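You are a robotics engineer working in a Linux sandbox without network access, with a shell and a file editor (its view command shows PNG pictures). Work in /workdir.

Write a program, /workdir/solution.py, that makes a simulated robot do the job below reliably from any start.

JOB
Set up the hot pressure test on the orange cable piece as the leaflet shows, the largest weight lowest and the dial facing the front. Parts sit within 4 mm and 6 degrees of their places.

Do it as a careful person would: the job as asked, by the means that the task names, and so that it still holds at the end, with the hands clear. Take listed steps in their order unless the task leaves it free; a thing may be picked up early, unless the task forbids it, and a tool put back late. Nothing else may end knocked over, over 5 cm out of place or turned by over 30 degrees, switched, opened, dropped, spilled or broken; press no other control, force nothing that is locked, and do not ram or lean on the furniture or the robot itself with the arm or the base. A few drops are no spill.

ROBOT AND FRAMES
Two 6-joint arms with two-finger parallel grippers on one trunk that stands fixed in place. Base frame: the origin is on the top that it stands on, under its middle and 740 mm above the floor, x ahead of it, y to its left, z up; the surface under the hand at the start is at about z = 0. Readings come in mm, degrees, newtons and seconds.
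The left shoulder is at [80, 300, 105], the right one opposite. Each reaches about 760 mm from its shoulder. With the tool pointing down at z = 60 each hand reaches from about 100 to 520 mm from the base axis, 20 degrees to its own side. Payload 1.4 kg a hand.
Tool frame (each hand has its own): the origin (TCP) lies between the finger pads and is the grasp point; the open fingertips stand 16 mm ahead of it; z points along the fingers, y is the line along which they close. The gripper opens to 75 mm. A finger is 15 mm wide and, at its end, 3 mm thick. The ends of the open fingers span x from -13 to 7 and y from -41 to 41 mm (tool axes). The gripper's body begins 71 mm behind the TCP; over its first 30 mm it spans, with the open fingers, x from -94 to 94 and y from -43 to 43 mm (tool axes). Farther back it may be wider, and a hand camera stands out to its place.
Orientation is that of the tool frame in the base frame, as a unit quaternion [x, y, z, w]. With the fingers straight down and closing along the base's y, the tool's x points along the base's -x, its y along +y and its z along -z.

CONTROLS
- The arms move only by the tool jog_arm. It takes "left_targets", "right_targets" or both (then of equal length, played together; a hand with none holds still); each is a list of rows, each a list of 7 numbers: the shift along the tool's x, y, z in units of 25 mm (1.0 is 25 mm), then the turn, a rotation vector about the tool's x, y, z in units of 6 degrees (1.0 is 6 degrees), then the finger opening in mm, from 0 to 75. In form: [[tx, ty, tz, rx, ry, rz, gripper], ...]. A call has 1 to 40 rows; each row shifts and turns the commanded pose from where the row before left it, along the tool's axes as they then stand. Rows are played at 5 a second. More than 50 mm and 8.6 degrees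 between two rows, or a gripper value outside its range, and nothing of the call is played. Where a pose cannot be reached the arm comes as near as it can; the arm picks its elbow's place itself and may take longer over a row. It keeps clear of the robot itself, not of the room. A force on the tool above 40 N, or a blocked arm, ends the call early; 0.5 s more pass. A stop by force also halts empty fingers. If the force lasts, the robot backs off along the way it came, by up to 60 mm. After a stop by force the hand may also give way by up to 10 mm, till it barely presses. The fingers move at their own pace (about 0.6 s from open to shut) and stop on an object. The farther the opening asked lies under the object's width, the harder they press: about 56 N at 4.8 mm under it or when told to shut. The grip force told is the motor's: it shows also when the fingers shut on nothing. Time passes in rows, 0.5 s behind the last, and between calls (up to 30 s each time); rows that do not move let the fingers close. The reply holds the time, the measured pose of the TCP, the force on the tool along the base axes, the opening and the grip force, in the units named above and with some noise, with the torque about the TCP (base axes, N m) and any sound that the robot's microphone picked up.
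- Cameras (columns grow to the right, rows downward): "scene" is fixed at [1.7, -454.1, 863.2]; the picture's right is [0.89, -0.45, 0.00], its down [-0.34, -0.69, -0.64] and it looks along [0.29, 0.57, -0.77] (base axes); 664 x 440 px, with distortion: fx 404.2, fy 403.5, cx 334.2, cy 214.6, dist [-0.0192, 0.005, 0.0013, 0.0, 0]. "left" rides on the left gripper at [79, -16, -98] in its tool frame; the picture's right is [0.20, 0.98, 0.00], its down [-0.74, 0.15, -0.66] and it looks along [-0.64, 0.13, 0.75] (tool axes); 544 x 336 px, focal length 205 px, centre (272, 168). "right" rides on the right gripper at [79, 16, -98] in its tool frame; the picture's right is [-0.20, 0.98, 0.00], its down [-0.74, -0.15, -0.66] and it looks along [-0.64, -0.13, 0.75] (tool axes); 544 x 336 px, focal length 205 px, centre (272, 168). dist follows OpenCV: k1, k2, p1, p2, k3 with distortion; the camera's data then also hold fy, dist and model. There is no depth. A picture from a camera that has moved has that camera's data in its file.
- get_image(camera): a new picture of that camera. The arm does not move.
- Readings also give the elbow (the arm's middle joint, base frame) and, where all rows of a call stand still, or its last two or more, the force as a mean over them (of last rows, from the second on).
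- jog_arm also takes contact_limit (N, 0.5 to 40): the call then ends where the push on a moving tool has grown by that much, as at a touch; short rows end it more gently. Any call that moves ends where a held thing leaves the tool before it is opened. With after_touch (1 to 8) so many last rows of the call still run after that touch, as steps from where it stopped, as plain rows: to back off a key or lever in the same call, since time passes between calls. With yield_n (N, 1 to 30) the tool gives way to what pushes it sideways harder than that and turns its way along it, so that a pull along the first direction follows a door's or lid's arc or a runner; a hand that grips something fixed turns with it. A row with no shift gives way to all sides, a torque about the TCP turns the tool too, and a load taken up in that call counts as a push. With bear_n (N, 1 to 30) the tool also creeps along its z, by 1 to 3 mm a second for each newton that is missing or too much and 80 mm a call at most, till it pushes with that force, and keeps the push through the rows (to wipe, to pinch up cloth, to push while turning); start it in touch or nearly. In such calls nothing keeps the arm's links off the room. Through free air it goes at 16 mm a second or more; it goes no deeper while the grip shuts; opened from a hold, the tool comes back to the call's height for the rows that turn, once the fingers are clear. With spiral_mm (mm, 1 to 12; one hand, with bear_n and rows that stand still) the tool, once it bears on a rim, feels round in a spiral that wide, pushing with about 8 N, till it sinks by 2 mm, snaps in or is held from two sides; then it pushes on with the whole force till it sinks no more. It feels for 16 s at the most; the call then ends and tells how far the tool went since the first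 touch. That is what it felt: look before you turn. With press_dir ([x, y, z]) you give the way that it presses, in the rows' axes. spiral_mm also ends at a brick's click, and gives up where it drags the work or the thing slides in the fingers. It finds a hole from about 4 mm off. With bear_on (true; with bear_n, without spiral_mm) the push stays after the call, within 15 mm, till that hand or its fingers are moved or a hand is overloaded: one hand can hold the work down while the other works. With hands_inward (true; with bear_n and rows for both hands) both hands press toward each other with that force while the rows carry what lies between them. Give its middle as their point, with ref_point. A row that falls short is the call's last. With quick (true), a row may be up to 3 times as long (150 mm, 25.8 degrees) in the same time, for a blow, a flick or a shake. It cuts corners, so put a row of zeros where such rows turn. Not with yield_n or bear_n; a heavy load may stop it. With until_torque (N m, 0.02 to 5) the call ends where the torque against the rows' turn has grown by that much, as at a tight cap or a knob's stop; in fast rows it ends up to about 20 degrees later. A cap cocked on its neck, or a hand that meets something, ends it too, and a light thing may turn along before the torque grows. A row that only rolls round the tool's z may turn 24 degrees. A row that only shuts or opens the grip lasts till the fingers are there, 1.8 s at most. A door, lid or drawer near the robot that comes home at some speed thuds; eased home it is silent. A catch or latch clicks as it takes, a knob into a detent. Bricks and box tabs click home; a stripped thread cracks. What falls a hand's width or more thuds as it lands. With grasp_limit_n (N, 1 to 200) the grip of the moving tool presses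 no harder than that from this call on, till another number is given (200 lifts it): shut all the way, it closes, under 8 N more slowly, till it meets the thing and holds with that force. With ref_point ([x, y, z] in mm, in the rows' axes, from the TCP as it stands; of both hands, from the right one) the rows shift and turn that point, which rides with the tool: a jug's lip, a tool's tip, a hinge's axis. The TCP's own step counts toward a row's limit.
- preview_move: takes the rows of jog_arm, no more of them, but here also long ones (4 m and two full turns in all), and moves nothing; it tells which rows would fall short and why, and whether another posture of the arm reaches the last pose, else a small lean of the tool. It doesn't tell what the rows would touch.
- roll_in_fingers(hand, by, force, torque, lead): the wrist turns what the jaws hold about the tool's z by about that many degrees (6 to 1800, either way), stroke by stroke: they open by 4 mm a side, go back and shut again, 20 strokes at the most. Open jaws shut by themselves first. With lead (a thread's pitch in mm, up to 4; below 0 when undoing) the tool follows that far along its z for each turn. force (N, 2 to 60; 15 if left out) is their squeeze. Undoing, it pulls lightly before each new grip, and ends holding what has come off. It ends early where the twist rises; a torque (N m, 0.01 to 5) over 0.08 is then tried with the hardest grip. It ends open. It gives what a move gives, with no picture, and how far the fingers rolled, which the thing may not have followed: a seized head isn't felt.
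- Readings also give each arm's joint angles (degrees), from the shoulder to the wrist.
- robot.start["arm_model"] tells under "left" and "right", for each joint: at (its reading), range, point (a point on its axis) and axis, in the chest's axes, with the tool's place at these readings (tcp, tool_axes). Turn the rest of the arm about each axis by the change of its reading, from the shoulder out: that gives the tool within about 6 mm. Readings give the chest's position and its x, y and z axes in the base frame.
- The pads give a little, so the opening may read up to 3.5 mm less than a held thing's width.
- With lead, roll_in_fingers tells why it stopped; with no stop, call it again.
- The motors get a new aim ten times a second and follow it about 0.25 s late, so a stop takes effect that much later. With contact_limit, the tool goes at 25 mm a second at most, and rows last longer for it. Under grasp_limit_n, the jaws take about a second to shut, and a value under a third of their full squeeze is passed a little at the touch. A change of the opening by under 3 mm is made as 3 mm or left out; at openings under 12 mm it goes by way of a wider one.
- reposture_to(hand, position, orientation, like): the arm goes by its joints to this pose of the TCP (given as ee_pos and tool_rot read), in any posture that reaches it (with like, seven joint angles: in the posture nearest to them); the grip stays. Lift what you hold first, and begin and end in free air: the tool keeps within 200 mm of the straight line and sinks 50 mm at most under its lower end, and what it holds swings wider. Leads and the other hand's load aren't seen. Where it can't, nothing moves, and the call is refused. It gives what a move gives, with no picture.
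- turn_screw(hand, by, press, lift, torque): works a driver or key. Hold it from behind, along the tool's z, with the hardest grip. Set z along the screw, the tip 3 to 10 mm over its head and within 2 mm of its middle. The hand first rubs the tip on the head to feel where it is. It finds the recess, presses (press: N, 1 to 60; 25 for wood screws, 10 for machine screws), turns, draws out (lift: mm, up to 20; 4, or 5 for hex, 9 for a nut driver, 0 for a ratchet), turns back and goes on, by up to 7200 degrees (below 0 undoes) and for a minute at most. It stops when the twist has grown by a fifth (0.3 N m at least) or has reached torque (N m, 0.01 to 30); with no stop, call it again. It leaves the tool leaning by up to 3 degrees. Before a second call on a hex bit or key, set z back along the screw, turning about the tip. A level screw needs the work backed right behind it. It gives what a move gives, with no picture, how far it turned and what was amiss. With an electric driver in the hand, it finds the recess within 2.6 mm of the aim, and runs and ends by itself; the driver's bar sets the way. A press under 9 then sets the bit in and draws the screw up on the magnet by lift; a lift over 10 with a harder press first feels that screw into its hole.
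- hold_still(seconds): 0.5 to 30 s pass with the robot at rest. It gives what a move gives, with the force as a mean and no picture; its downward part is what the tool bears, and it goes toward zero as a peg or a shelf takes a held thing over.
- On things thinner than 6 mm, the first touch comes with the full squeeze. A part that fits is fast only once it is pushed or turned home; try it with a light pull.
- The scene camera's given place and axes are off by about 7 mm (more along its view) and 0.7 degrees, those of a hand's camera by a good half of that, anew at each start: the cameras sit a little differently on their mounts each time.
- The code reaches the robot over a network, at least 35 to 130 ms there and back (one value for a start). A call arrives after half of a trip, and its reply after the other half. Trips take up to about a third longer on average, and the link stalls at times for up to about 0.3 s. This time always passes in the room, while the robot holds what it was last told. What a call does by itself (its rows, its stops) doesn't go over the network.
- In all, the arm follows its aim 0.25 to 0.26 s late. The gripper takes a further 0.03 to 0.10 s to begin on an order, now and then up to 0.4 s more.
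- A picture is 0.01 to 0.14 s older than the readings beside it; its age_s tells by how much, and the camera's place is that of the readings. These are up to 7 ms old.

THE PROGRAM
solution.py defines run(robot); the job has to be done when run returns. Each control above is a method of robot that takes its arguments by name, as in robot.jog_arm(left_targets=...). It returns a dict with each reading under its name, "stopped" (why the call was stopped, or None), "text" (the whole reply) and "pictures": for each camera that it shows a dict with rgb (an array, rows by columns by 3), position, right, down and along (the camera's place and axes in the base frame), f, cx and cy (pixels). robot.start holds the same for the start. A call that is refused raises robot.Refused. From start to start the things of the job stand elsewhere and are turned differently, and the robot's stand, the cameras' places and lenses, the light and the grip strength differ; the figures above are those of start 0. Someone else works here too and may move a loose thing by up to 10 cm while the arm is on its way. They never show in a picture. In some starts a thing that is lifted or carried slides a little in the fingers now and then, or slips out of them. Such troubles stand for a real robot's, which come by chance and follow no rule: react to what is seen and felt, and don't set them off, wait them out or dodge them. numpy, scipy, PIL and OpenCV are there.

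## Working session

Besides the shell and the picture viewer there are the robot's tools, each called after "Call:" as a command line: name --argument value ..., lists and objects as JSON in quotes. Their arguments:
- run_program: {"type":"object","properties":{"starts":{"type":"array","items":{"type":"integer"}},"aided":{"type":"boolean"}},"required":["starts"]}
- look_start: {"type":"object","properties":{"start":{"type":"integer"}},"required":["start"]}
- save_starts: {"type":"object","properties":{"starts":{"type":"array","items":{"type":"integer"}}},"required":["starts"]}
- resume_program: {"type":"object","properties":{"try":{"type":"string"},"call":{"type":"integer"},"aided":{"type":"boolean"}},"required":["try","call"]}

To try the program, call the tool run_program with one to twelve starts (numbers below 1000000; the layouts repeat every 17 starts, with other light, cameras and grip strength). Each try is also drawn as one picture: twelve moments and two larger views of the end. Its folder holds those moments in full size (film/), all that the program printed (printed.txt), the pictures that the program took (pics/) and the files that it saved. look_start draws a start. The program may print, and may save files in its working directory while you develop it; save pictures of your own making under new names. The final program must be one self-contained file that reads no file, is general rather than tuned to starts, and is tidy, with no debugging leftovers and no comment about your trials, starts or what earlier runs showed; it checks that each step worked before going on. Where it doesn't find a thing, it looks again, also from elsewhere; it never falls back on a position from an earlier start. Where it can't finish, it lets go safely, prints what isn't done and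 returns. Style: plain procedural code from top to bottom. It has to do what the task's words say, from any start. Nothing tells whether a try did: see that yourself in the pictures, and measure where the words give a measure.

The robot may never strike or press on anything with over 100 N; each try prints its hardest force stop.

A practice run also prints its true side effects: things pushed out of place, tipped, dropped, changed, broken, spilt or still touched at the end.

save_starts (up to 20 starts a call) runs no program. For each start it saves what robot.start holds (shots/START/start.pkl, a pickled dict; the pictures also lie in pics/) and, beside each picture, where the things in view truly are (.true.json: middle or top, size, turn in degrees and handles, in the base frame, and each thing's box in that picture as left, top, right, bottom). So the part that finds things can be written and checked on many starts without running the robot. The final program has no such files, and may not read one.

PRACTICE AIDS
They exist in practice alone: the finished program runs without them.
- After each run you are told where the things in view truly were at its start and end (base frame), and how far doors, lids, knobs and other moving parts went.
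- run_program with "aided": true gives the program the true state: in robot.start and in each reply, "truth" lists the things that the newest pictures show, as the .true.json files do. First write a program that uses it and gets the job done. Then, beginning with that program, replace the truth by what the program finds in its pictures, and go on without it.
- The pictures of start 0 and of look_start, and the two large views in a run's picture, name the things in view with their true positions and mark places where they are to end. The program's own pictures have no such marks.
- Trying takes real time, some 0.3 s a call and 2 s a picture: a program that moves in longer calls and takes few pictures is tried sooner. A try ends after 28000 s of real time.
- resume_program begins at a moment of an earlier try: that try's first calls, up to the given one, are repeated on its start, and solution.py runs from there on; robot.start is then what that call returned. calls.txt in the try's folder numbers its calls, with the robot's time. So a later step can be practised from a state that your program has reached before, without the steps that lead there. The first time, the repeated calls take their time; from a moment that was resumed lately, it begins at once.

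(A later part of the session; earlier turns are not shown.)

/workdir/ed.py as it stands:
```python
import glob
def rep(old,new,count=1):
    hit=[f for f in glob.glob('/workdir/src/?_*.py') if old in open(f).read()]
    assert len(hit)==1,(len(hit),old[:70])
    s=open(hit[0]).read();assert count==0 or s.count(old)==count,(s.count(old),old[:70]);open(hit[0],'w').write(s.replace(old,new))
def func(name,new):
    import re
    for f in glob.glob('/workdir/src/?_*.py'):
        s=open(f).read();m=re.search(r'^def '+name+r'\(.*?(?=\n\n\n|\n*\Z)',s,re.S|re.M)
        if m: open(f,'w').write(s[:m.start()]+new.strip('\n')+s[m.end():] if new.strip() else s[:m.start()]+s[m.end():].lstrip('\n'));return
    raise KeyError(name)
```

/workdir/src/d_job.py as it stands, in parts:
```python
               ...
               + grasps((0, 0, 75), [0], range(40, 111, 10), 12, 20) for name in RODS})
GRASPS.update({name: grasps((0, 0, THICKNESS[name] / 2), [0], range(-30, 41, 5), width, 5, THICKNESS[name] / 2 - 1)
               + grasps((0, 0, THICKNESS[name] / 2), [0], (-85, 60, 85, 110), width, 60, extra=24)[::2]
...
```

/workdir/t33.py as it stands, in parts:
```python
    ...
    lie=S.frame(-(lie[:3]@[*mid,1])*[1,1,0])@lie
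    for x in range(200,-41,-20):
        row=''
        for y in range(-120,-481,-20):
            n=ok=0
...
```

```bash
cd /workdir; export OMP_NUM_THREADS=1; cat > e.py <<'EOF'
from ed import *
rep("[0], range(-30, 41, 5), width, 5,","[0], range(-60, 41, 5), width, 5,")
EOF
python e.py; sed -i 's/range(200,-41,-20)/range(200,19,-20)/; s/range(-120,-481,-20)/range(-140,-461,-20)/' t33.py; (timeout 550 python t33.py large,small,cable,bridge > /tmp/m1.txt &  timeout 550 python t33.py yoke,gauge > /tmp/m2.txt; wait); cat /tmp/m1.txt /tmp/m2.txt
```

```text
large weight 29
 200  . . . . . . . . . . . . . . . . .
 180  . . . . . . . . . . . . . . . . .
 160  . . . . . . . . . . . . . . . . .
 140  . . . . . . . . . . . . . . . . .
 120  . . . # # # # # # # # # # # . . .
 100  . . # # # # # # # # # # # # # . .
  80  . . # # # # # # # # # # # # # . .
  60  . . # # # # # # # # # # # # # . .
  40  . . # # # # # # # # # # # # # . .
  20  . . # # # # # # # # # # # # # . .
small weight 29
 200  . . . . . . . . . . . . . . . . .
 180  . . . . . . . . . . . . . . . . .
 160  . . . . . . . . . . . . . . . . .
 140  . . . . . . . . . . . . . . . . .
 120  . . . . . . 1 # # # 1 . . . . . .
 100  . . . # # # # # # # # # # # . . .
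  80  . . . # # # # # # # # # # # . . .
  60  . . 1 # # # # # # # # # # # 1 . .
  40  . . 1 # # # # # # # # # # # . . .
  20  . . . # # # # # # # # # # # . . .
cable 55
 200  . . . . . . . . . . . . . . . . .
 180  . . . . . . . . . . . . . . . . .
 160  . . . . . . . . . . . . . . . . .
 140  . . . . . . . . 1 . . . . . . . .
 120  . . . . 1 # # # # # # # 1 . . . .
 100  . . . # # # # # # # # # # # . . .
  80  . . . # # # # # # # # # # # . . .
  60  . . 1 # # # # # # # # # # # 1 . .
  40  1 . . # # # # # # # # # # # . . .
  20  1 . . # # # # # # # # # # # . . .
bridge 139
 200  . . . . . . . . . . . . . . . . .
 180  . . . . . . . . . . . . . . . . .
 160  . . . . . . . . . . . . . . . . .
 140  . . . . . . . . . . . . . . . . .
 120  . . . . # # # # # # # # # . . . .
 100  . . . # # # # # # # # # # # . . .
  80  . . 1 # # # # # # # # # # # 1 . .
  60  . . 1 # # # # # # # # # # # 1 . .
  40  . . 1 # # # # # # # # # # # 1 . .
  20  . . . # # # # # # # # # # # . . .
yoke 613
 200  . . . . . . . . . . . . . . . . .
 180  . . . . . . . . . . . . . . . . .
 160  . . . . . . . . . . . . . . . . .
 140  . . . . . . . 1 1 1 1 . . . . . .
 120  . . . . . # 1 # # # 1 # . . . . .
 100  . . . # # # # # # # # # # # . . .
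  80  . . 1 # # # # # # # # # # # 1 . .
  60  . . 1 # # # # # # # # # # # 1 . .
  40  . . 1 # # # # # # # # # # # 1 . .
  20  . . . # # # # # # # # # # # . . .
 200  . . . . . . . . . . . . . . . . .
 180  . . . . . . . . . . . . . . . . .
 160  . . . . . . . . 1 1 . . . . . . .
 140  . . . . . 1 1 # # # 1 1 . . . . .
 120  . . . . # # # # # # # # # . . . .
 100  . . . # # # # # # # # # # # 1 . .
  80  . . # # # # # # # # # # # # # . .
  60  . . # # # # # # # # # # # # # . .
  40  . . # # # # # # # # # # # # # . .
  20  1 . 1 # # # # # # # # # # # 1 . .
gauge 424
 200  . . . . . . . . . . . . . . . . .
 180  . . . . . . . . . . . . . . . . .
 160  . . . . . . . 1 1 1 1 . . . . . .
 140  . . . 1 1 1 2 2 2 2 2 1 1 1 . . .
 120  . . . . # # # # # # # # # . . 2 .
 100  . . . # # # # # # # # # # # . 1 .
  80  . 1 # # # # # # # # # # # # # 1 .
  60  1 1 # # # # # # # # # # # # # . .
  40  1 2 # # # # # # # # # # # # # 1 .
  20  1 1 1 # # # # # # # # # # # . 1 .
 200  . . . . . . . . . . . . . . . . .
 180  . . . . . . . . . . . . . . . . .
 160  . . . . . . . 1 1 1 1 . . . . . .
 140  . . . 1 1 1 2 2 2 2 2 1 1 1 . . .
 120  . . . . # # # # # # # # # . . 2 .
 100  . . . # # # # # # # # # # # . 1 .
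  80  . 1 # # # # # # # # # # # # # 1 .
  60  1 1 # # # # # # # # # # # # # . .
  40  1 2 # # # # # # # # # # # # # 1 .
  20  1 1 1 # # # # # # # # # # # . 1 .
```

```bash
cd /workdir && ls && wc -l src/*.py && cat build.sh && cat src/d_job.py
```

```text
__pycache__
a.py
b.py
build.sh
bundle.py
c0.pkl
c1.pkl
calls.py
cmd.py
cmds.py
crop.py
dev.py
dims.py
drops.py
e.py
e1.py
e2.py
ed.py
eng.py
er.py
fing.pkl
fing.py
fl.py
fr.py
hv.py
lib0.py
lib1.py
models.py
mont.py
notes.py
off.py
pics
pv.py
pv2.py
pv3.py
q.py
reg.py
reg.sh
regs.py
resume.py
rp.py
runs
see.py
shots
sim.py
slips.py
solution.py
src
src_015
src_016
src_017
src_019
src_020
src_021
src_022
src_024
start0
sv.py
t1.py
t10.py
t11.py
t12.py
t13.py
t14.py
t15.py
t16.py
t17.py
t18.py
t19.py
t2.py
t20.py
t21.py
t22.py
t23.py
t24.py
t25.py
t26.py
t27.py
t28.py
t29.py
t3.py
t30.py
t31.py
t32.py
t33.py
t4.py
t5.py
t6.py
t7.py
t8.py
t9.py
t9.sh
tr.sh
tt.sh
v
v1.py
wrap.py
x1.py
   375 src/a_geom.py
   730 src/b_see.py
   325 src/c_move.py
   658 src/d_job.py
  2088 total
cd /workdir; cat src/?_*.py wrap.py $1 > solution.py; python -m py_compile solution.py


# ---------------------------------------------------------------- grasps and seats

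def grasps(point, azimuths, leans, width, best_lean, room=None, extra=0):
    """Tool poses that pinch a thing at this point. room is how far below it the fingertips may go."""
    table = []
    for azimuth in azimuths:
        for lean in leans:
            cos, sin = np.cos(np.radians(lean)), np.sin(np.radians(lean))
            depths, aside = (0, 5, 9, 12.5), 0
            if room is not None:
                aside = np.clip(lean / 8, -3, 3)
                depths = [max(16.5 + ((6.5 - abs(aside)) * abs(sin) - room) / cos, 0)]
            for depth in depths:
                pose = shift(*point) @ turn('z', azimuth) @ turn('y', -lean) @ DOWN @ shift(-aside, 0, -depth)
                table.append((pose, width, extra + ((lean - best_lean) / 25) ** 2 + 0.3 * depth * (room is None)))
    return table


def from_the_side(height):
    """Grasps of a level bar at this height by its upper and lower faces, for when it has fallen over."""
    return [(shift(x, 0, height) @ turn('x', 90) @ pose, width, cost) for x in (-30, 30)
            for pose, width, cost in grasps((0, 0, 0), [0, 180], range(-30, 31, 15), 12, 0, 9, 24)]


ROUND, HALVES = turn('z', np.arange(0, 360, 15)), turn('z', np.array([0, 180]))
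THICKNESS = dict(zip(WEIGHTS, (12, 9.5, 8)))
GRASPS = {
    'cable': [grasp for x in (-39, 39) for grasp in grasps((x, 0, 0), [0], range(-30, 61, 15), 22, 15)],
    'yoke': grasps((0, 0, 60), range(0, 180, 15), range(-105, 106, 15), 10, 20) + from_the_side(18),
    'bridge': grasps((0, 0, 6), [0], range(-45, 46, 9), 24, 10, 5)
    + grasps((0, 0, 17), range(0, 180, 15), range(-36, 37, 9), 17, 10, 4, 4) + from_the_side(6),
    'gauge': grasps((0, 0, 21), [-90, 90], range(-130, 131, 10), 53, 50)
    + grasps((0, 0, 21), [0, 180], (-90, -70, -50, *range(0, 101, 10)), 20, 50)
    + [(shift(z=21) @ turn('y', skew) @ pose, width, cost) for skew in (-55, -30, 30, 55)
       for pose, width, cost in grasps((0, 0, 0), [-90, 90], (65, 90, 115), 53, 90, extra=12)],
}
GRASPS.update({name: grasps((0, 0, 100), [0], range(-110, 111, 10), 12, 20)
               + grasps((0, 0, 75), [0], range(40, 111, 10), 12, 20) for name in RODS})
GRASPS.update({name: grasps((0, 0, THICKNESS[name] / 2), [0], range(-60, 41, 5), width, 5, THICKNESS[name] / 2 - 1)
               + grasps((0, 0, THICKNESS[name] / 2), [0], (-85, 60, 85, 110), width, 60, extra=24)[::2]
               for name, width in zip(WEIGHTS, (52, 42, 32))})
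# The turns that leave a thing as it was.
SAME = {name: ROUND for name in RODS + WEIGHTS}
SAME.update(yoke=HALVES, bridge=HALVES, gauge=ROUND[:1],
            cable=(HALVES[:, None] @ turn('x', np.arange(0, 360, 15))).reshape(-1, 4, 4))
# In the leaflet's order: the height of each part's seat, and how far above it the part first meets its guides.
SEATS = {'outer rod': (14.5, 27), 'inner rod': (14.5, 27), 'cable': (45.6, 9), 'yoke': (56.5, 106.5),
         'large weight': (80, 51), 'medium weight': (92, 39), 'small weight': (101.7, 29.5),
         'bridge': (149, 18), 'gauge': (185, 40)}
GUIDES = dict(zip(SEATS, ['base'] * 3 + [RODS[0]] + ['yoke'] * 3 + [RODS[0], 'bridge']))
SOCKETS = {}


def seat_of(name):
    """Where a part belongs. The dial faces the side of the base that has the label."""
    yaw = 90 if name == 'cable' else 180 if name == 'gauge' and ROOM['front'] < 0 else 0
    return pose_of('base') @ shift(SOCKETS.get(name, 0), 0, SEATS[name][0]) @ turn('z', yaw)


def foot_of(name, pose):
    """The point of a part at this pose that goes into its guides first."""
    return pose[:3] @ [0, 0, -54 * (name == 'gauge'), 1]


def mouth_of(name):
    """Where a part has to be as it first meets what guides it."""
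    pose = seat_of(name) @ shift(z=SEATS[name][1])
    if name in ('yoke', 'bridge'):
        tops = np.array([pose_of(rod)[:3] @ [0, 0, 153, 1] for rod in RODS])
        x, y, _ = (tops[1] - tops[0]) @ pose[:3, :3]
        pose = frame(tops.mean(0), pose[:3, :3]) @ turn('z', np.degrees(np.arctan(y / x)))
        return pose @ shift(z=-4.5 if name == 'yoke' else -0.5)
    if name in WEIGHTS:
        return frame(pose_of('yoke')[:3] @ [0, 0, 74.5, 1], pose[:3, :3])
    if name == 'gauge':
        return frame(pose_of('bridge')[:3] @ [0, 0, 22, 1], pose[:3, :3]) @ shift(z=54)
    return pose


def most_like(name, pose, model):
    """Of the poses in which a thing is just as in this one, the one that is turned most like the model."""
    spins = SAME[name]
    if len(spins) > 2:
        spins = (HALVES[:, None] @ turn('x' if name == 'cable' else 'z', np.arange(360))).reshape(-1, 4, 4)
    return (pose @ spins)[np.linalg.norm(step_between(model, pose @ spins)[:, 3:], axis=1).argmin()]


def seated(name, lengthwise=1.6, askew=3):
    """Whether a part was seen in its place. Where guides hold it, they leave less play than the camera's error."""
    if name not in present() or THINGS[name]['on'] != 'base':
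        return False
    off = step_between(most_like(name, seat_of(name), pose_of(name)), pose_of(name))
    trace('seated?', name, off)  # dev
    return (np.hypot(*off[:2]) < (lengthwise if name == 'cable' else 4.5) and off[2] < 4.5
            and np.hypot(*off[3:5]) < 6 and abs(off[5]) < askew)


# ---------------------------------------------------------------- planning

# The points of a hand that are the first to meet the top.
OUTPOSTS = np.array([[x, y, z] for x, z in ((0, 16), (-94, -66), (95, -98)) for y in (-16, 16)], float)


def note_setback(hand, tool):
    """Note a posture in which something went wrong, to shun it from now on."""
    ARMS[hand]['setbacks'] = np.vstack([ARMS[hand]['setbacks'], np.nan_to_num(angles_for(hand, tool))])


def rate(hand, name, tools, gap, lift):
    """Merit of taking or leaving a thing with the tool at these poses; below 0 it can't be done."""
    shape = tools.shape[:-2]
    tools, gap = tools.reshape(-1, 4, 4), np.broadcast_to(gap, shape).ravel()
    merit = np.full(len(tools), -99.)
    rows = np.flatnonzero((tools[:, 2, 2] < 0.2) & (carry(tools, OUTPOSTS)[..., 2].min(1) > -5))
    rows = rows[joint_room(angles_for(hand, tools[rows])) > 1]
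    if not len(rows):
        return merit.reshape(shape)
    q = angles_for(hand, np.stack([tools[rows] @ shift(z=-back) for back in (0, 20, 45)]
                                  + [shift(z=lift * share) @ tools[rows] for share in (0.5, 1)], 1))
    room = joint_room(q).min(1) + 6 * (THINGS[name]['on'] == hand)
    for width in np.unique(gap):
        able = np.flatnonzero((gap[rows] == width) & (room > 1))
        for some in (able[k:k + 400] for k in range(0, len(able), 400)):
            clear = clearance(hand, q[some].reshape(-1, 6), width, [name, OTHER[hand]]).reshape(-1, 5)
            clear = (clear - [0, 1, 2, 2, 2]).min(1)
            strain = np.maximum(55 - q[some, :, 2].min(1), 0) / 8 + np.abs(q[some, 0, 4]) / 30
            ease = 30 - 60 / np.clip(clear, 2.5, 30) - strain - 12 / np.minimum(room[some], 12)
            setbacks = (np.abs(q[some, :1] - ARMS[hand]['setbacks']).max(2) < 14).sum(1)
            merit[rows[some]] = np.where(clear > 2.5, np.maximum(ease, 0.1) - 9 * setbacks, clear - 10)
    return merit.reshape(shape)


@cache
def grasp_table(name):
    """The grasps in which the open hand clears the thing. A narrow miss or a poor view of its foot costs extra."""
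    table = []
    for grasp, width, cost in GRASPS[name]:
        balls = hand_balls('left', min(width + 20, 75))
        points = carry(grasp @ shift(z=-np.array([0, 20, 45])), balls[:, :3])
        room = (np.min([distance(solid, points) for solid in SHAPES[name]], 0) - balls[:, 3]).min()
        _, along, depth = foot_of(name, inverse(grasp @ camera_seat('left')))
        if room > (0.5 if name == 'bridge' else 4):
            table.append((grasp, width, cost + 3 * max(4 - room, 0) + 10 * ramp(abs(along) / max(depth, 1), 0.5, 0.8)))
    return table


def lift_of(name, on, pose):
    """How far a thing at this pose has to go straight up to be free of this bearer."""
    if on == 'base':
        return seat_of(name)[2, 3] + SEATS[name][1] + 12 - pose[2, 3]
    return 52 if on == 'holder' else 30


def opening_for(name, width, on):
    return np.minimum(np.add(width, 10 if on == 'base' and name != 'gauge' else 20), 75)


def rate_grasps(hand, name, poses, on, tools, widths, costs):
    """Merit of each of these grasps, for the thing at each of these poses."""
    merit = rate(hand, name, poses[:, None] @ np.array(tools), opening_for(name, widths, on), lift_of(name, on, poses[0]))
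    return np.where(merit > 0, 30 + merit - np.array(costs) / 2, -999)


def ways_to_hold(name, pose, on, handicap=0):
    """The ways to hold a thing at this pose, each with its merit, hand, tool pose in the thing and width."""
    tools, widths, costs = zip(*grasp_table(name))
    ways = []
    for hand in SIDE:
        merit = rate_grasps(hand, name, pose @ SAME[name], on, tools, widths, costs)
        ways += [dict(merit=merit[:, k].max() - handicap, hand=hand, grasp=SAME[name][merit[:, k].argmax()] @ tools[k],
                      width=widths[k], cost=costs[k], pose=pose) for k in np.flatnonzero(merit.max(0) > 0)]
    return ways


def best_ways(name, ways, poses, on):
    """For each pose, the best of these ways to hold a thing that serves there too: merit, index and spin."""
    spins = SAME[name]
    merit = np.full((len(poses) * len(spins), len(ways) + 1), -999.)
    for hand in SIDE:
        own = [k for k, way in enumerate(ways) if way['hand'] == hand]
        if own:
            there, *grasps = ([ways[k][key] for k in own] for key in ('merit', 'grasp', 'width', 'cost'))
            merit[:, own] = there + rate_grasps(hand, name, (poses[:, None] @ spins).reshape(-1, 4, 4), on, *grasps)
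    merit = merit.reshape(len(poses), -1)
    spin, index = np.divmod(merit.argmax(1), len(ways) + 1)
    return merit.max(1), index, spins[spin]


def free_poses(name, hands=tuple(SIDE)):
    """Poses in which a thing can be laid down on clear green top, at spots spread over these arms' reach."""
    room = np.min([ROOM['space'] - 25, FOOT_DISTANCE - 100, np.hypot(GRID[..., 0] + 20, GRID[..., 1]) - 70], 0)
    for other in set(THINGS) - {name}:
        local = carry(inverse(pose_of(other)), GRID + [0, 0, 8])
        room = np.min([room] + [distance(solid, local) for solid in SHAPES[other]], 0)
    ends = corners(SHAPES[name])
    middle = (ends.min(0) + ends.max(0)) / 2
    reach = np.min([np.linalg.norm(GRID - arm_foot(hand)[:3, 3], axis=2) for hand in hands], 0)
    merit = np.minimum(room - np.linalg.norm(ends - middle, axis=1).max(), 57) - 0.075 * np.abs(reach - 300)
    usable = (reach < 430) & (room > 35) & (cv2.blur(np.float32(ROOM['green'] > 0), (9, 9)) > 0.6)
    lies = {'yoke': LIES[name][1:], 'gauge': LIES[name], 'cable': LIES[name][1:]}.get(name, LIES[name][:1])
    poses = [np.zeros((0, 4, 4))]
    while usable.any() and len(poses) < 10 * len(lies):
        spot = GRID[usable][merit[usable].argmax()]
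        for lie in lies:
            lie = frame(-(lie[:3] @ [*middle, 1]) * [1, 1, 0]) @ lie
            poses.append(frame(spot) @ ROUND[::24 if name in WEIGHTS else 2] @ lie)
        usable &= np.linalg.norm(GRID - spot, axis=2) > 110
    poses = np.vstack(poses)
    return poses[room[cells_of(carry(poses, ends))].min(1) > 15]


def assorted(ways):
    """The best few ways of each hand, and some of the others."""
    hands = [sorted((way for way in ways if way['hand'] == hand), key=lambda way: -way['merit']) for hand in SIDE]
    return [way for own in hands for way in own[:3] + own[3::len(own) // 12 + 1]]


def ways_to_finish(name):
    """The ways to hold a part in its seat. If need be, a weight slides the last bit by itself, and the gauge
    goes in askew and is turned from there."""
    ways = ways_to_hold(name, seat_of(name), 'base')
    if name in WEIGHTS:
        ways += ways_to_hold(name, shift(z=9) @ seat_of(name), 'base', 12)
    if name == 'gauge':
        askew = seat_of(name) @ ROUND[2:-1]
        for pose, merit in zip(askew, best_ways(name, assorted(ways), askew, 'base')[0]):
            if merit > 0:
                ways += ways_to_hold(name, pose, 'base', 18 + max(105 - merit, 0))
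    return ways


def plan(name):
    """A hand, grasp and width to take a part with, and the pose and bearer to bring it to.

    That is its seat if one grasp serves well at both ends, and else a place on the top to grasp it anew."""
    pose, on, finals, step = pose_of(name), THINGS[name]['on'], ways_to_finish(name), None
    (best,), (index,), (spin,) = best_ways(name, finals, pose[None], on)
    trace('direct', name, len(finals), best)  # dev
    if best > 0:
        way = finals[index]
        step = way['hand'], spin @ way['grasp'], way['width'], way['pose'], 'base'
    if best < 80 and finals and len(poses := free_poses(name)):
        ways = assorted(ways_to_hold(name, pose, on))
        there, choice, _ = best_ways(name, ways, poses, None)
        onward = best_ways(name, assorted(finals), poses, None)[0]
        halfway = np.random.uniform(20, 25, len(poses)) + 10 * ramp(np.linalg.norm(poses[:, :3, 3] - MIDDLE, axis=1), 500, 0)
        shaky = (name == 'yoke') & (poses[:, 2, 2] > 0.5)
        merit = np.minimum(there, np.maximum(onward, halfway)) * (1 - 0.3 * shaky)
        k = (merit + 0.2 * np.maximum(there, onward)).argmax()
        trace('via', there[k], onward[k], poses[k][:3, 3])  # dev
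        if merit[k] > max(best, 0) + 15 or (ways and not step):
            way = ways[choice[k]] if there[k] > 0 else max(ways, key=lambda way: way['merit'])
            step = way['hand'], way['grasp'], way['width'], poses[k], None
    return step


# ---------------------------------------------------------------- handling

def attach(name, on, pose, spread, pivot):
    """Put a thing on a new bearer. Its spread holds for shifts along and turns about the pivot's axes."""
    put(name, on, pose, np.zeros(6))
    slopes = step_between(pose, pivot @ nudge(0.01 * np.diag(spread)) @ inverse(pivot) @ pose) / 0.01
< truncated lines 371-446 >
... pose_of(hand), [[-7, 0, 15], [6, 0, 15]])
            displace(name, shift(z=tips[:, 2].min() - 138))
    if ARMS[hand]['gap'] > 3.5:
        return True
    print(f'The {name} slipped out of the fingers.')
    pose, seat = pose_of(name), seat_of(name)
    if np.hypot(*(pose - seat)[:2, 3]) < 6:
        put(name, 'base', inverse(pose_of('base')) @ frame(seat[:3, 3], pose[:3, :3]), [1.5, 1.5, 3, 2, 2, 5])
        THINGS[name]['misses'] = 2
    else:
        lies = np.vstack([turn('z', np.arange(360)) @ lie for lie in LIES[name][name == 'yoke':]])
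        lie = lies[np.linalg.norm(step_between(pose, lies)[:, 3:], axis=1).argmin()]
        put(name, None, frame(pose[:3, 3] * [1, 1, 0]) @ lie, lying_spread(name))
    THINGS[name]['lost'] = ROOM['dropped'] = True
    slide(robot, hand, backed_off(hand, pose_of(hand), 0, [name]))
    grip(robot, hand, 75 if clearance(hand, ARMS[hand]['q'][None], 75, [name])[0] > 10 else 20)
    look(robot, hand)
    return False


def let_go(robot, name, hand, on, pose, spread):
    """Ease the push, open the fingers, draw the hand back and see where the thing has stayed."""
    follow(robot, hand, [ARMS[hand]['q']], free=False)
    grip(robot, hand, opening_for(name, ARMS[hand]['gap'] + 1, on))
    pose = inverse(pose_of(on)) @ pose
    attach(name, on, pose, spread, frame(pose[:3, 3]))
    slide(robot, hand, backed_off(hand, pose_of(hand), ARMS[hand]['gap'], [name]))
    if look(robot, hand)['seen'].get(name) is False:
        THINGS[name]['lost'] = True
    if name in ('cable', 'gauge') and on == 'base':
        inspect(robot, name, hand)


def tool_for(name, hand, pose):
    """The tool's pose that brings the held thing to this one."""
    return pose @ inverse(pose_of(name)) @ pose_of(hand)


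def bring(robot, name, hand, pose):
    """Carry the held thing to this pose."""
    goal = np.clip(angles_for(hand, tool_for(name, hand, pose)), LOWEST + 2, HIGHEST - 2)
    arrived = go(robot, hand, goal)
    if not holds(robot, name, hand):
        return False
    loosen(name, 0.3 * stray_spread(name))
    return arrived


def line_up(robot, name, hand, spin, eyes):
    """Line the held part up just over its guides, by these hands' cameras."""
    for up, tolerance, looks in ((10, 1.5, eyes[:-1]), (4, 0.6, eyes)):
        for eye in looks:
            look(robot, eye)
        off = step_between(mouth_of(name) @ spin, pose_of(name))
        trace('over', off)  # dev
        if 'base' not in present() or THINGS[name]['misses'] > 1 or np.hypot(*off[:2]) > 30 or off[2] < 0:
            return False
        tool = tool_for(name, hand, shift(z=up) @ mouth_of(name) @ spin)
        if settle(robot, hand, tool, tolerance, foot_of(name, inverse(pose_of(hand)) @ pose_of(name))) > 4 * tolerance:
            note_setback(hand, tool_for(name, hand, seat_of(name) @ spin))
            return False
    return True


def lower(robot, name, hand, pose, slack):
    """Lower the held thing to within slack of this pose. Friction holds a stretched arm back by several
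    millimetres, so aim deeper until the thing gets there or the hand bears down on something."""
    deeper = 0
    for _ in range(4):
        moving = slide(robot, hand, tool_for(name, hand, shift(z=-deeper) @ pose), 4, free=False)
        lag = pose_of(name)[2, 3] - pose[2, 3]
        trace('   lag', step_between(pose, pose_of(name))[:3], ARMS[hand]['force'])  # dev
        if not moving or lag < slack or ARMS[hand]['force'][2] > 4.5 or deeper + lag > 24:
            break
        deeper += min(lag, 6)
    return moving and lag < slack


def sink(robot, name, hand, spin, eyes, short):
    """Lower the lined-up part down its guides, to so far short of its seat. True if it can be let go."""
    way = mouth_of(name)[2, 3] - seat_of(name)[2, 3]
    for depth in np.arange(15, way - short - 6, 24):
        pose = moved(mouth_of(name), step_between(mouth_of(name), seat_of(name)) * depth / way) @ spin
        if not lower(robot, name, hand, pose, 5):
            return False
        if depth == 15 and len(eyes) > 1:
            look(robot, eyes[0])
            trace('   entered', foot_of(name, pose_of(name)) - foot_of(name, pose))  # dev
            if np.hypot(*(foot_of(name, pose_of(name)) - foot_of(name, pose))[:2]) > 5:
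                return False
    for _ in range(2):
        lower(robot, name, hand, shift(z=short - 1) @ seat_of(name) @ spin, 2.5)
        for eye in eyes:
            look(robot, eye)
        off = foot_of(name, pose_of(name)) - foot_of(name, seat_of(name))
        trace('down', step_between(seat_of(name) @ spin, pose_of(name)), ARMS[hand]['force'])  # dev
        if off[2] < np.clip(way / 3, 3.5, 13):
            return np.hypot(*off[:2]) < 7
    return False


def lift_to(robot, name, hand, height):
    """Lift the held thing straight up until it is seen at this height, even if it slides in the fingers."""
    for _ in range(3):
        if pose_of(name)[2, 3] > height - 6 or not holds(robot, name, hand):
            break
        slide(robot, hand, shift(z=height - pose_of(name)[2, 3]) @ pose_of(hand), free=False)
        if holds(robot, name, hand):
            look(robot, hand)


def insert(robot, name, hand, goal):
    """Put the held part down its guides to the goal, turned in the handiest way, and let go of it."""
    short, aside = goal[2, 3] - seat_of(name)[2, 3], np.zeros(2)
    spins = frame([0, 0, 0], (inverse(seat_of(name)) @ goal)[:3, :3]) @ SAME[name]
    for attempt in range(7):
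        if not (holds(robot, name, hand) and find(robot, 'base')) or THINGS[name]['misses'] > 3:
            return
        if set(borne_by('base')) & set(missing()):
            return
        tools = tool_for(name, hand, shift(z=short) @ seat_of(name) @ spins)
        merit = rate(hand, name, tools, ARMS[hand]['gap'] + 10, lift_of(name, 'base', goal))
        spin = shift(*aside) @ spins[merit.argmax()]
        trace('insert', name, 'merit', merit.max(), aside)  # dev
        if merit.max() < -9:
            return
        if not bring(robot, name, hand, shift(z=24) @ mouth_of(name) @ spin):
            note_setback(hand, tools[merit.argmax()])
            continue
        in_view = look(robot, hand)['seen'].get(GUIDES[name]) and name != 'gauge'
        watched = (attempt or not in_view) and second_view(robot, hand, foot_of(name, mouth_of(name)))
        eyes = [OTHER[hand], hand] if watched else [hand]
        down = line_up(robot, name, hand, spin, eyes) and sink(robot, name, hand, spin, eyes, short)
        for part in borne_by('base'):
            loosen(part, [0.4, 0.4, 0.2, 0.4, 0.4, 0.3])
        if not holds(robot, name, hand):
            return
        if down:
            pose = shift(z=seat_of(name)[2, 3] - pose_of(name)[2, 3]) @ pose_of(name)
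            let_go(robot, name, hand, 'base', pose, [1.5, 1.5, 2, 1.5, 1.5, 2])
            return
        print(f'The {name} did not go in.')
        drift = (foot_of(name, inverse(mouth_of(name)) @ pose_of(name)))[:2] - aside
        aside = -drift * min(0.6, 1.5 / np.hypot(*drift)) + np.random.normal(0, 0.7 * (attempt > 1), 2)
        loosen(name, 0.5 * stray_spread(name))
        lift_to(robot, name, hand, mouth_of(name)[2, 3] + 20)
    note_setback(hand, tools[merit.argmax()])


def turn_gauge(robot, hand, goal):
    """Turn the held gauge about its stem in the bush, until its dial faces as at the goal, and let go of it."""
    foot = pose_of('gauge')[:3, 3]
    for _ in range(3):
        arc = straight(frame(foot, pose_of('gauge')[:3, :3]), frame(foot, goal[:3, :3]), spin=2)
        path = angles_for(hand, tool_for('gauge', hand, arc))
        if joint_room(path).min() < 0 or not follow(robot, hand, path, free=False):
            note_setback(hand, pose_of(hand))
            break
        look(robot, hand)
        trace('turned', step_between(goal, pose_of('gauge')))  # dev
        if abs(step_between(goal, pose_of('gauge'))[5]) < 1.5:
            break
    let_go(robot, 'gauge', hand, 'base', pose_of('gauge'), [1, 1, 1, 1, 1, 3])


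def lay_down(robot, name, hand, poses, on=None):
    """Put the held thing down at the handiest of these poses, if any is within reach."""
    poses = (poses[:, None] @ SAME[name]).reshape(-1, 4, 4)
    for _ in range(3):
        if not (len(poses) and holds(robot, name, hand)):
            return
        lift = lift_of(name, on, poses[0])
        merit = rate(hand, name, tool_for(name, hand, poses), ARMS[hand]['gap'] + 10, lift)
        pose = poses[merit.argmax()]
        trace('lay', name, merit.max(), pose[:3, 3])  # dev
        if merit.max() < -9:
            return
        local = inverse(pose_of(on)) @ pose
        if bring(robot, name, hand, shift(z=lift + 10) @ pose):
            look(robot, hand)
            pose, foot = pose_of(on) @ local, (inverse(pose_of(hand)) @ pose_of(name))[:3, 3]
            if settle(robot, hand, tool_for(name, hand, shift(z=47 if on else 10) @ pose), 1.2, foot) < (3 if on else 8):
                if not on or lower(robot, name, hand, shift(z=29) @ pose, 5):
                    lower(robot, name, hand, shift(z=-3) @ pose, 1.5)
            if holds(robot, name, hand) and pose_of(name)[2, 3] < pose[2, 3] + 8:
                let_go(robot, name, hand, on, pose, np.minimum(lying_spread(name), 4))
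                return
        if holds(robot, name, hand):
            note_setback(hand, tool_for(name, hand, pose))
            lift_to(robot, name, hand, pose[2, 3] + lift)


def set_aside(robot, name, hand):
    """Free a hand of its load on any clear spot. If the fingers are in the way, it stands on an edge and tips over."""
    for tilt in (0, 15, 40, 70):
        if THINGS[name]['on'] == hand:
            poses = free_poses(name, [hand])
            if tilt:
                tilts = ROUND[::6] @ turn('x', tilt) @ inverse(ROUND[::6])
                poses = frame(poses[::3, None, :3, 3], tilts[:, :3, :3] @ poses[::3, None, :3, :3]).reshape(-1, 4, 4)
                poses[:, 2, 3] -= carry(poses, corners(SHAPES[name]))[..., 2].min(1)
                ROOM['dropped'] = True
            lay_down(robot, name, hand, poses)


# ---------------------------------------------------------------- the job

def set_up(start):
    """Begin with no knowledge but the robot's own readings."""
    THINGS.clear()
    SOCKETS.clear()
    MEAN[:] = 0
    COVARIANCE[:] = np.diag(np.r_[ARM_SPREAD, ARM_SPREAD, np.zeros(6 * len(NAMES))] ** 2)
    ROOM.update(looks=np.zeros(HOME.shape), green=np.zeros(HOME.shape), leads=np.zeros(HOME.shape),
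                unseen=np.ones(HOME.shape), front=0, dropped=False, leniency=0)
    ARMS.update(left={}, right={})
    take_readings(start)
    for hand, arm in ARMS.items():
        picture = start['pictures'][hand]
        arm.update(seat=inverse(arm['reading']) @ camera_reading(picture), command=arm['reading'], opening=75,
                   lens=(picture['f'], picture['cx'] - 0.5, picture['cy'] - 0.5), setbacks=np.zeros((0, 6)))


def survey(robot):
    """Raise both hands and look round until all things and the base's front are known."""
    for hand in SIDE:
        interpret(hand, robot.start['pictures'][hand]['rgb'])
    for hand in SIDE:
        rise(robot, hand)
        look(robot, hand)
    explore(robot, NAMES, WITHIN_REACH, 25)
    for last in (False, False, True):
        for name in present():
            if THINGS[name]['sightings'] < 2:
                view(robot, name)
                THINGS[name]['lost'] |= last and THINGS[name]['sightings'] < 2
    explore(robot, NAMES, WITHIN_REACH, 10)
    trace('found', missing(), ROOM['front'])  # dev
    if not all(find(robot, name) for name in ('base', *RODS)):
        return False
    for _ in range(6):
        if abs(ROOM['front']) < 8:
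            view(robot, 'base')
    return True


def order_of_work():
    """The leaflet's order. The rod that is the easier to take comes first and gets the farther socket."""
    rods = sorted(RODS, key=lambda rod: -max(
        (way['merit'] for way in ways_to_hold(rod, pose_of(rod), THINGS[rod]['on'])), default=0))
    nearer = 55 if (inverse(pose_of('base')) @ pose_of(rods[0]))[0, 3] > 0 else -55
    SOCKETS.update(zip(rods, (-nearer, nearer)))
    return rods + [name for name in SEATS if name not in RODS]


def view(robot, name):
    """Look at a thing from a new place."""
    ROOM['unseen'][:] = 1
    explore(robot, [None], ramp(np.linalg.norm(GRID - pose_of(name)[:3, 3] * [1, 1, 0], axis=2), 130, 60), 1)


def move_part(robot, name, hand, grasp, width, goal, on):
    """Carry out one step of a plan. A part that can't be got to its goal is put back."""
    bearer, from_seat = THINGS[name]['on'], inverse(seat_of(name)) @ goal
    if not pick(robot, name, hand, grasp, width):
        return
    origin, goal = pose_of(name), seat_of(name) @ from_seat if on else goal
    if name == 'gauge' and on == 'base' and np.linalg.norm(step_between(goal, origin)[:3]) < 6:
        turn_gauge(robot, hand, goal)
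        return
    lift_to(robot, name, hand, origin[2, 3] + lift_of(name, bearer, origin))
    if on == 'base':
        insert(robot, name, hand, goal)
    else:
        lay_down(robot, name, hand, goal[None])
    if bearer != 'base' and (on or bearer):
        lay_down(robot, name, hand, origin[None], bearer)
    set_aside(robot, name, hand)


def mount(robot, name, earlier):
    """Get one part into its place, grasping it anew as often as that takes. The earlier ones have to be in theirs."""
    for attempt in range(20):
        hand = THINGS.get(name, {}).get('on')
        gone = [k for k, part in enumerate(earlier) if part in missing()]
        if attempt % 6 == 5 and name in present() and hand is None:
            forget(name)
        if hand in ARMS:
            THINGS[name]['misses'] = 0
            insert(robot, name, hand, seat_of(name))
            set_aside(robot, name, hand)
        elif gone:
            if not mount(robot, earlier[gone[0]], earlier[:gone[0]]):
                return False
        elif not (find(robot, 'base') and find(robot, name)) or seated(name):
            break
        elif step := plan(name):
            trace('plan', name, step[0], step[2], step[4], 'lean', np.degrees(np.arccos(-(pose_of(name) @ step[1])[2, 2])))  # dev
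            move_part(robot, name, *step)
        else:
            view(robot, name)
    return seated(name)


def run(robot):
    set_up(robot.start)
    try:
        if survey(robot):
            order = order_of_work()
            if all(mount(robot, name, order[:k]) for k, name in enumerate(order)):
                view(robot, 'base')
    except robot.Refused as refusal:
        print('The robot refused a call:', refusal)
    for hand in SIDE:
        for name in borne_by(hand):
            set_aside(robot, name, hand)
        travel(robot, hand, TUCKED + [25 * SIDE[hand], 0, 0, 0, 0, 0])
    left = [name for name in SEATS if not seated(name, 4, 6)]
    print('Not done: ' + ', '.join(left) + ' not in place.' if left else 'The test is set up.')
```

```bash
cd /workdir && sed -n 215,295p src/d_job.py
```

```text
    """The best few ways of each hand, and some of the others."""
    hands = [sorted((way for way in ways if way['hand'] == hand), key=lambda way: -way['merit']) for hand in SIDE]
    return [way for own in hands for way in own[:3] + own[3::len(own) // 12 + 1]]


def ways_to_finish(name):
    """The ways to hold a part in its seat. If need be, a weight slides the last bit by itself, and the gauge
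    goes in askew and is turned from there."""
    ways = ways_to_hold(name, seat_of(name), 'base')
    if name in WEIGHTS:
        ways += ways_to_hold(name, shift(z=9) @ seat_of(name), 'base', 12)
    if name == 'gauge':
        askew = seat_of(name) @ ROUND[2:-1]
        for pose, merit in zip(askew, best_ways(name, assorted(ways), askew, 'base')[0]):
            if merit > 0:
                ways += ways_to_hold(name, pose, 'base', 18 + max(105 - merit, 0))
    return ways


def plan(name):
    """A hand, grasp and width to take a part with, and the pose and bearer to bring it to.

    That is its seat if one grasp serves well at both ends, and else a place on the top to grasp it anew."""
    pose, on, finals, step = pose_of(name), THINGS[name]['on'], ways_to_finish(name), None
    (best,), (index,), (spin,) = best_ways(name, finals, pose[None], on)
    trace('direct', name, len(finals), best)  # dev
    if best > 0:
        way = finals[index]
        step = way['hand'], spin @ way['grasp'], way['width'], way['pose'], 'base'
    if best < 80 and finals and len(poses := free_poses(name)):
        ways = assorted(ways_to_hold(name, pose, on))
        there, choice, _ = best_ways(name, ways, poses, None)
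        onward = best_ways(name, assorted(finals), poses, None)[0]
        halfway = np.random.uniform(20, 25, len(poses)) + 10 * ramp(np.linalg.norm(poses[:, :3, 3] - MIDDLE, axis=1), 500, 0)
        shaky = (name == 'yoke') & (poses[:, 2, 2] > 0.5)
        merit = np.minimum(there, np.maximum(onward, halfway)) * (1 - 0.3 * shaky)
        k = (merit + 0.2 * np.maximum(there, onward)).argmax()
        trace('via', there[k], onward[k], poses[k][:3, 3])  # dev
        if merit[k] > max(best, 0) + 15 or (ways and not step):
            way = ways[choice[k]] if there[k] > 0 else max(ways, key=lambda way: way['merit'])
            step = way['hand'], way['grasp'], way['width'], poses[k], None
    return step


# ---------------------------------------------------------------- handling

def attach(name, on, pose, spread, pivot):
    """Put a thing on a new bearer. Its spread holds for shifts along and turns about the pivot's axes."""
    put(name, on, pose, np.zeros(6))
    slopes = step_between(pose, pivot @ nudge(0.01 * np.diag(spread)) @ inverse(pivot) @ pose) / 0.01
    COVARIANCE[SLOT[name], SLOT[name]] = slopes.T @ slopes


def backed_off(hand, tool, gap, ignore):
    """The tool drawn back along its z as far as is free, up to 75 mm."""
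    poses = tool @ shift(z=-np.arange(20, 76, 5))
    q = angles_for(hand, poses)
    free = joint_room(q) > 1
    free[free] = clearance(hand, q[free], gap, ignore) > 3
    return poses[max(np.append(free, False).argmin() - 1, 0)]


def find(robot, name):
    """See to it that a thing's place is known: look where it was last, then everywhere, and ever more leniently."""
    for leniency in (0, 0.08, 0.16):
        if name in present():
            break
        ROOM.update(unseen=np.ones(HOME.shape), leniency=leniency)
        if name in THINGS:
            near = np.linalg.norm(GRID - pose_of(name)[:3, 3] * [1, 1, 0], axis=2)
            explore(robot, [name], ramp(near, 260, 40) ** 2, 5)
        ROOM['dropped'] |= not explore(robot, [name], WITHIN_REACH, 8)
    ROOM['leniency'] = 0
    return name in present()


def approach(robot, name, hand, grasp):
    """Bring the open fingers round a thing. False if it is not where it was, or they don't get there."""
    planned = pose_of(name)
    for final in (False, True):
        look(robot, hand)
```

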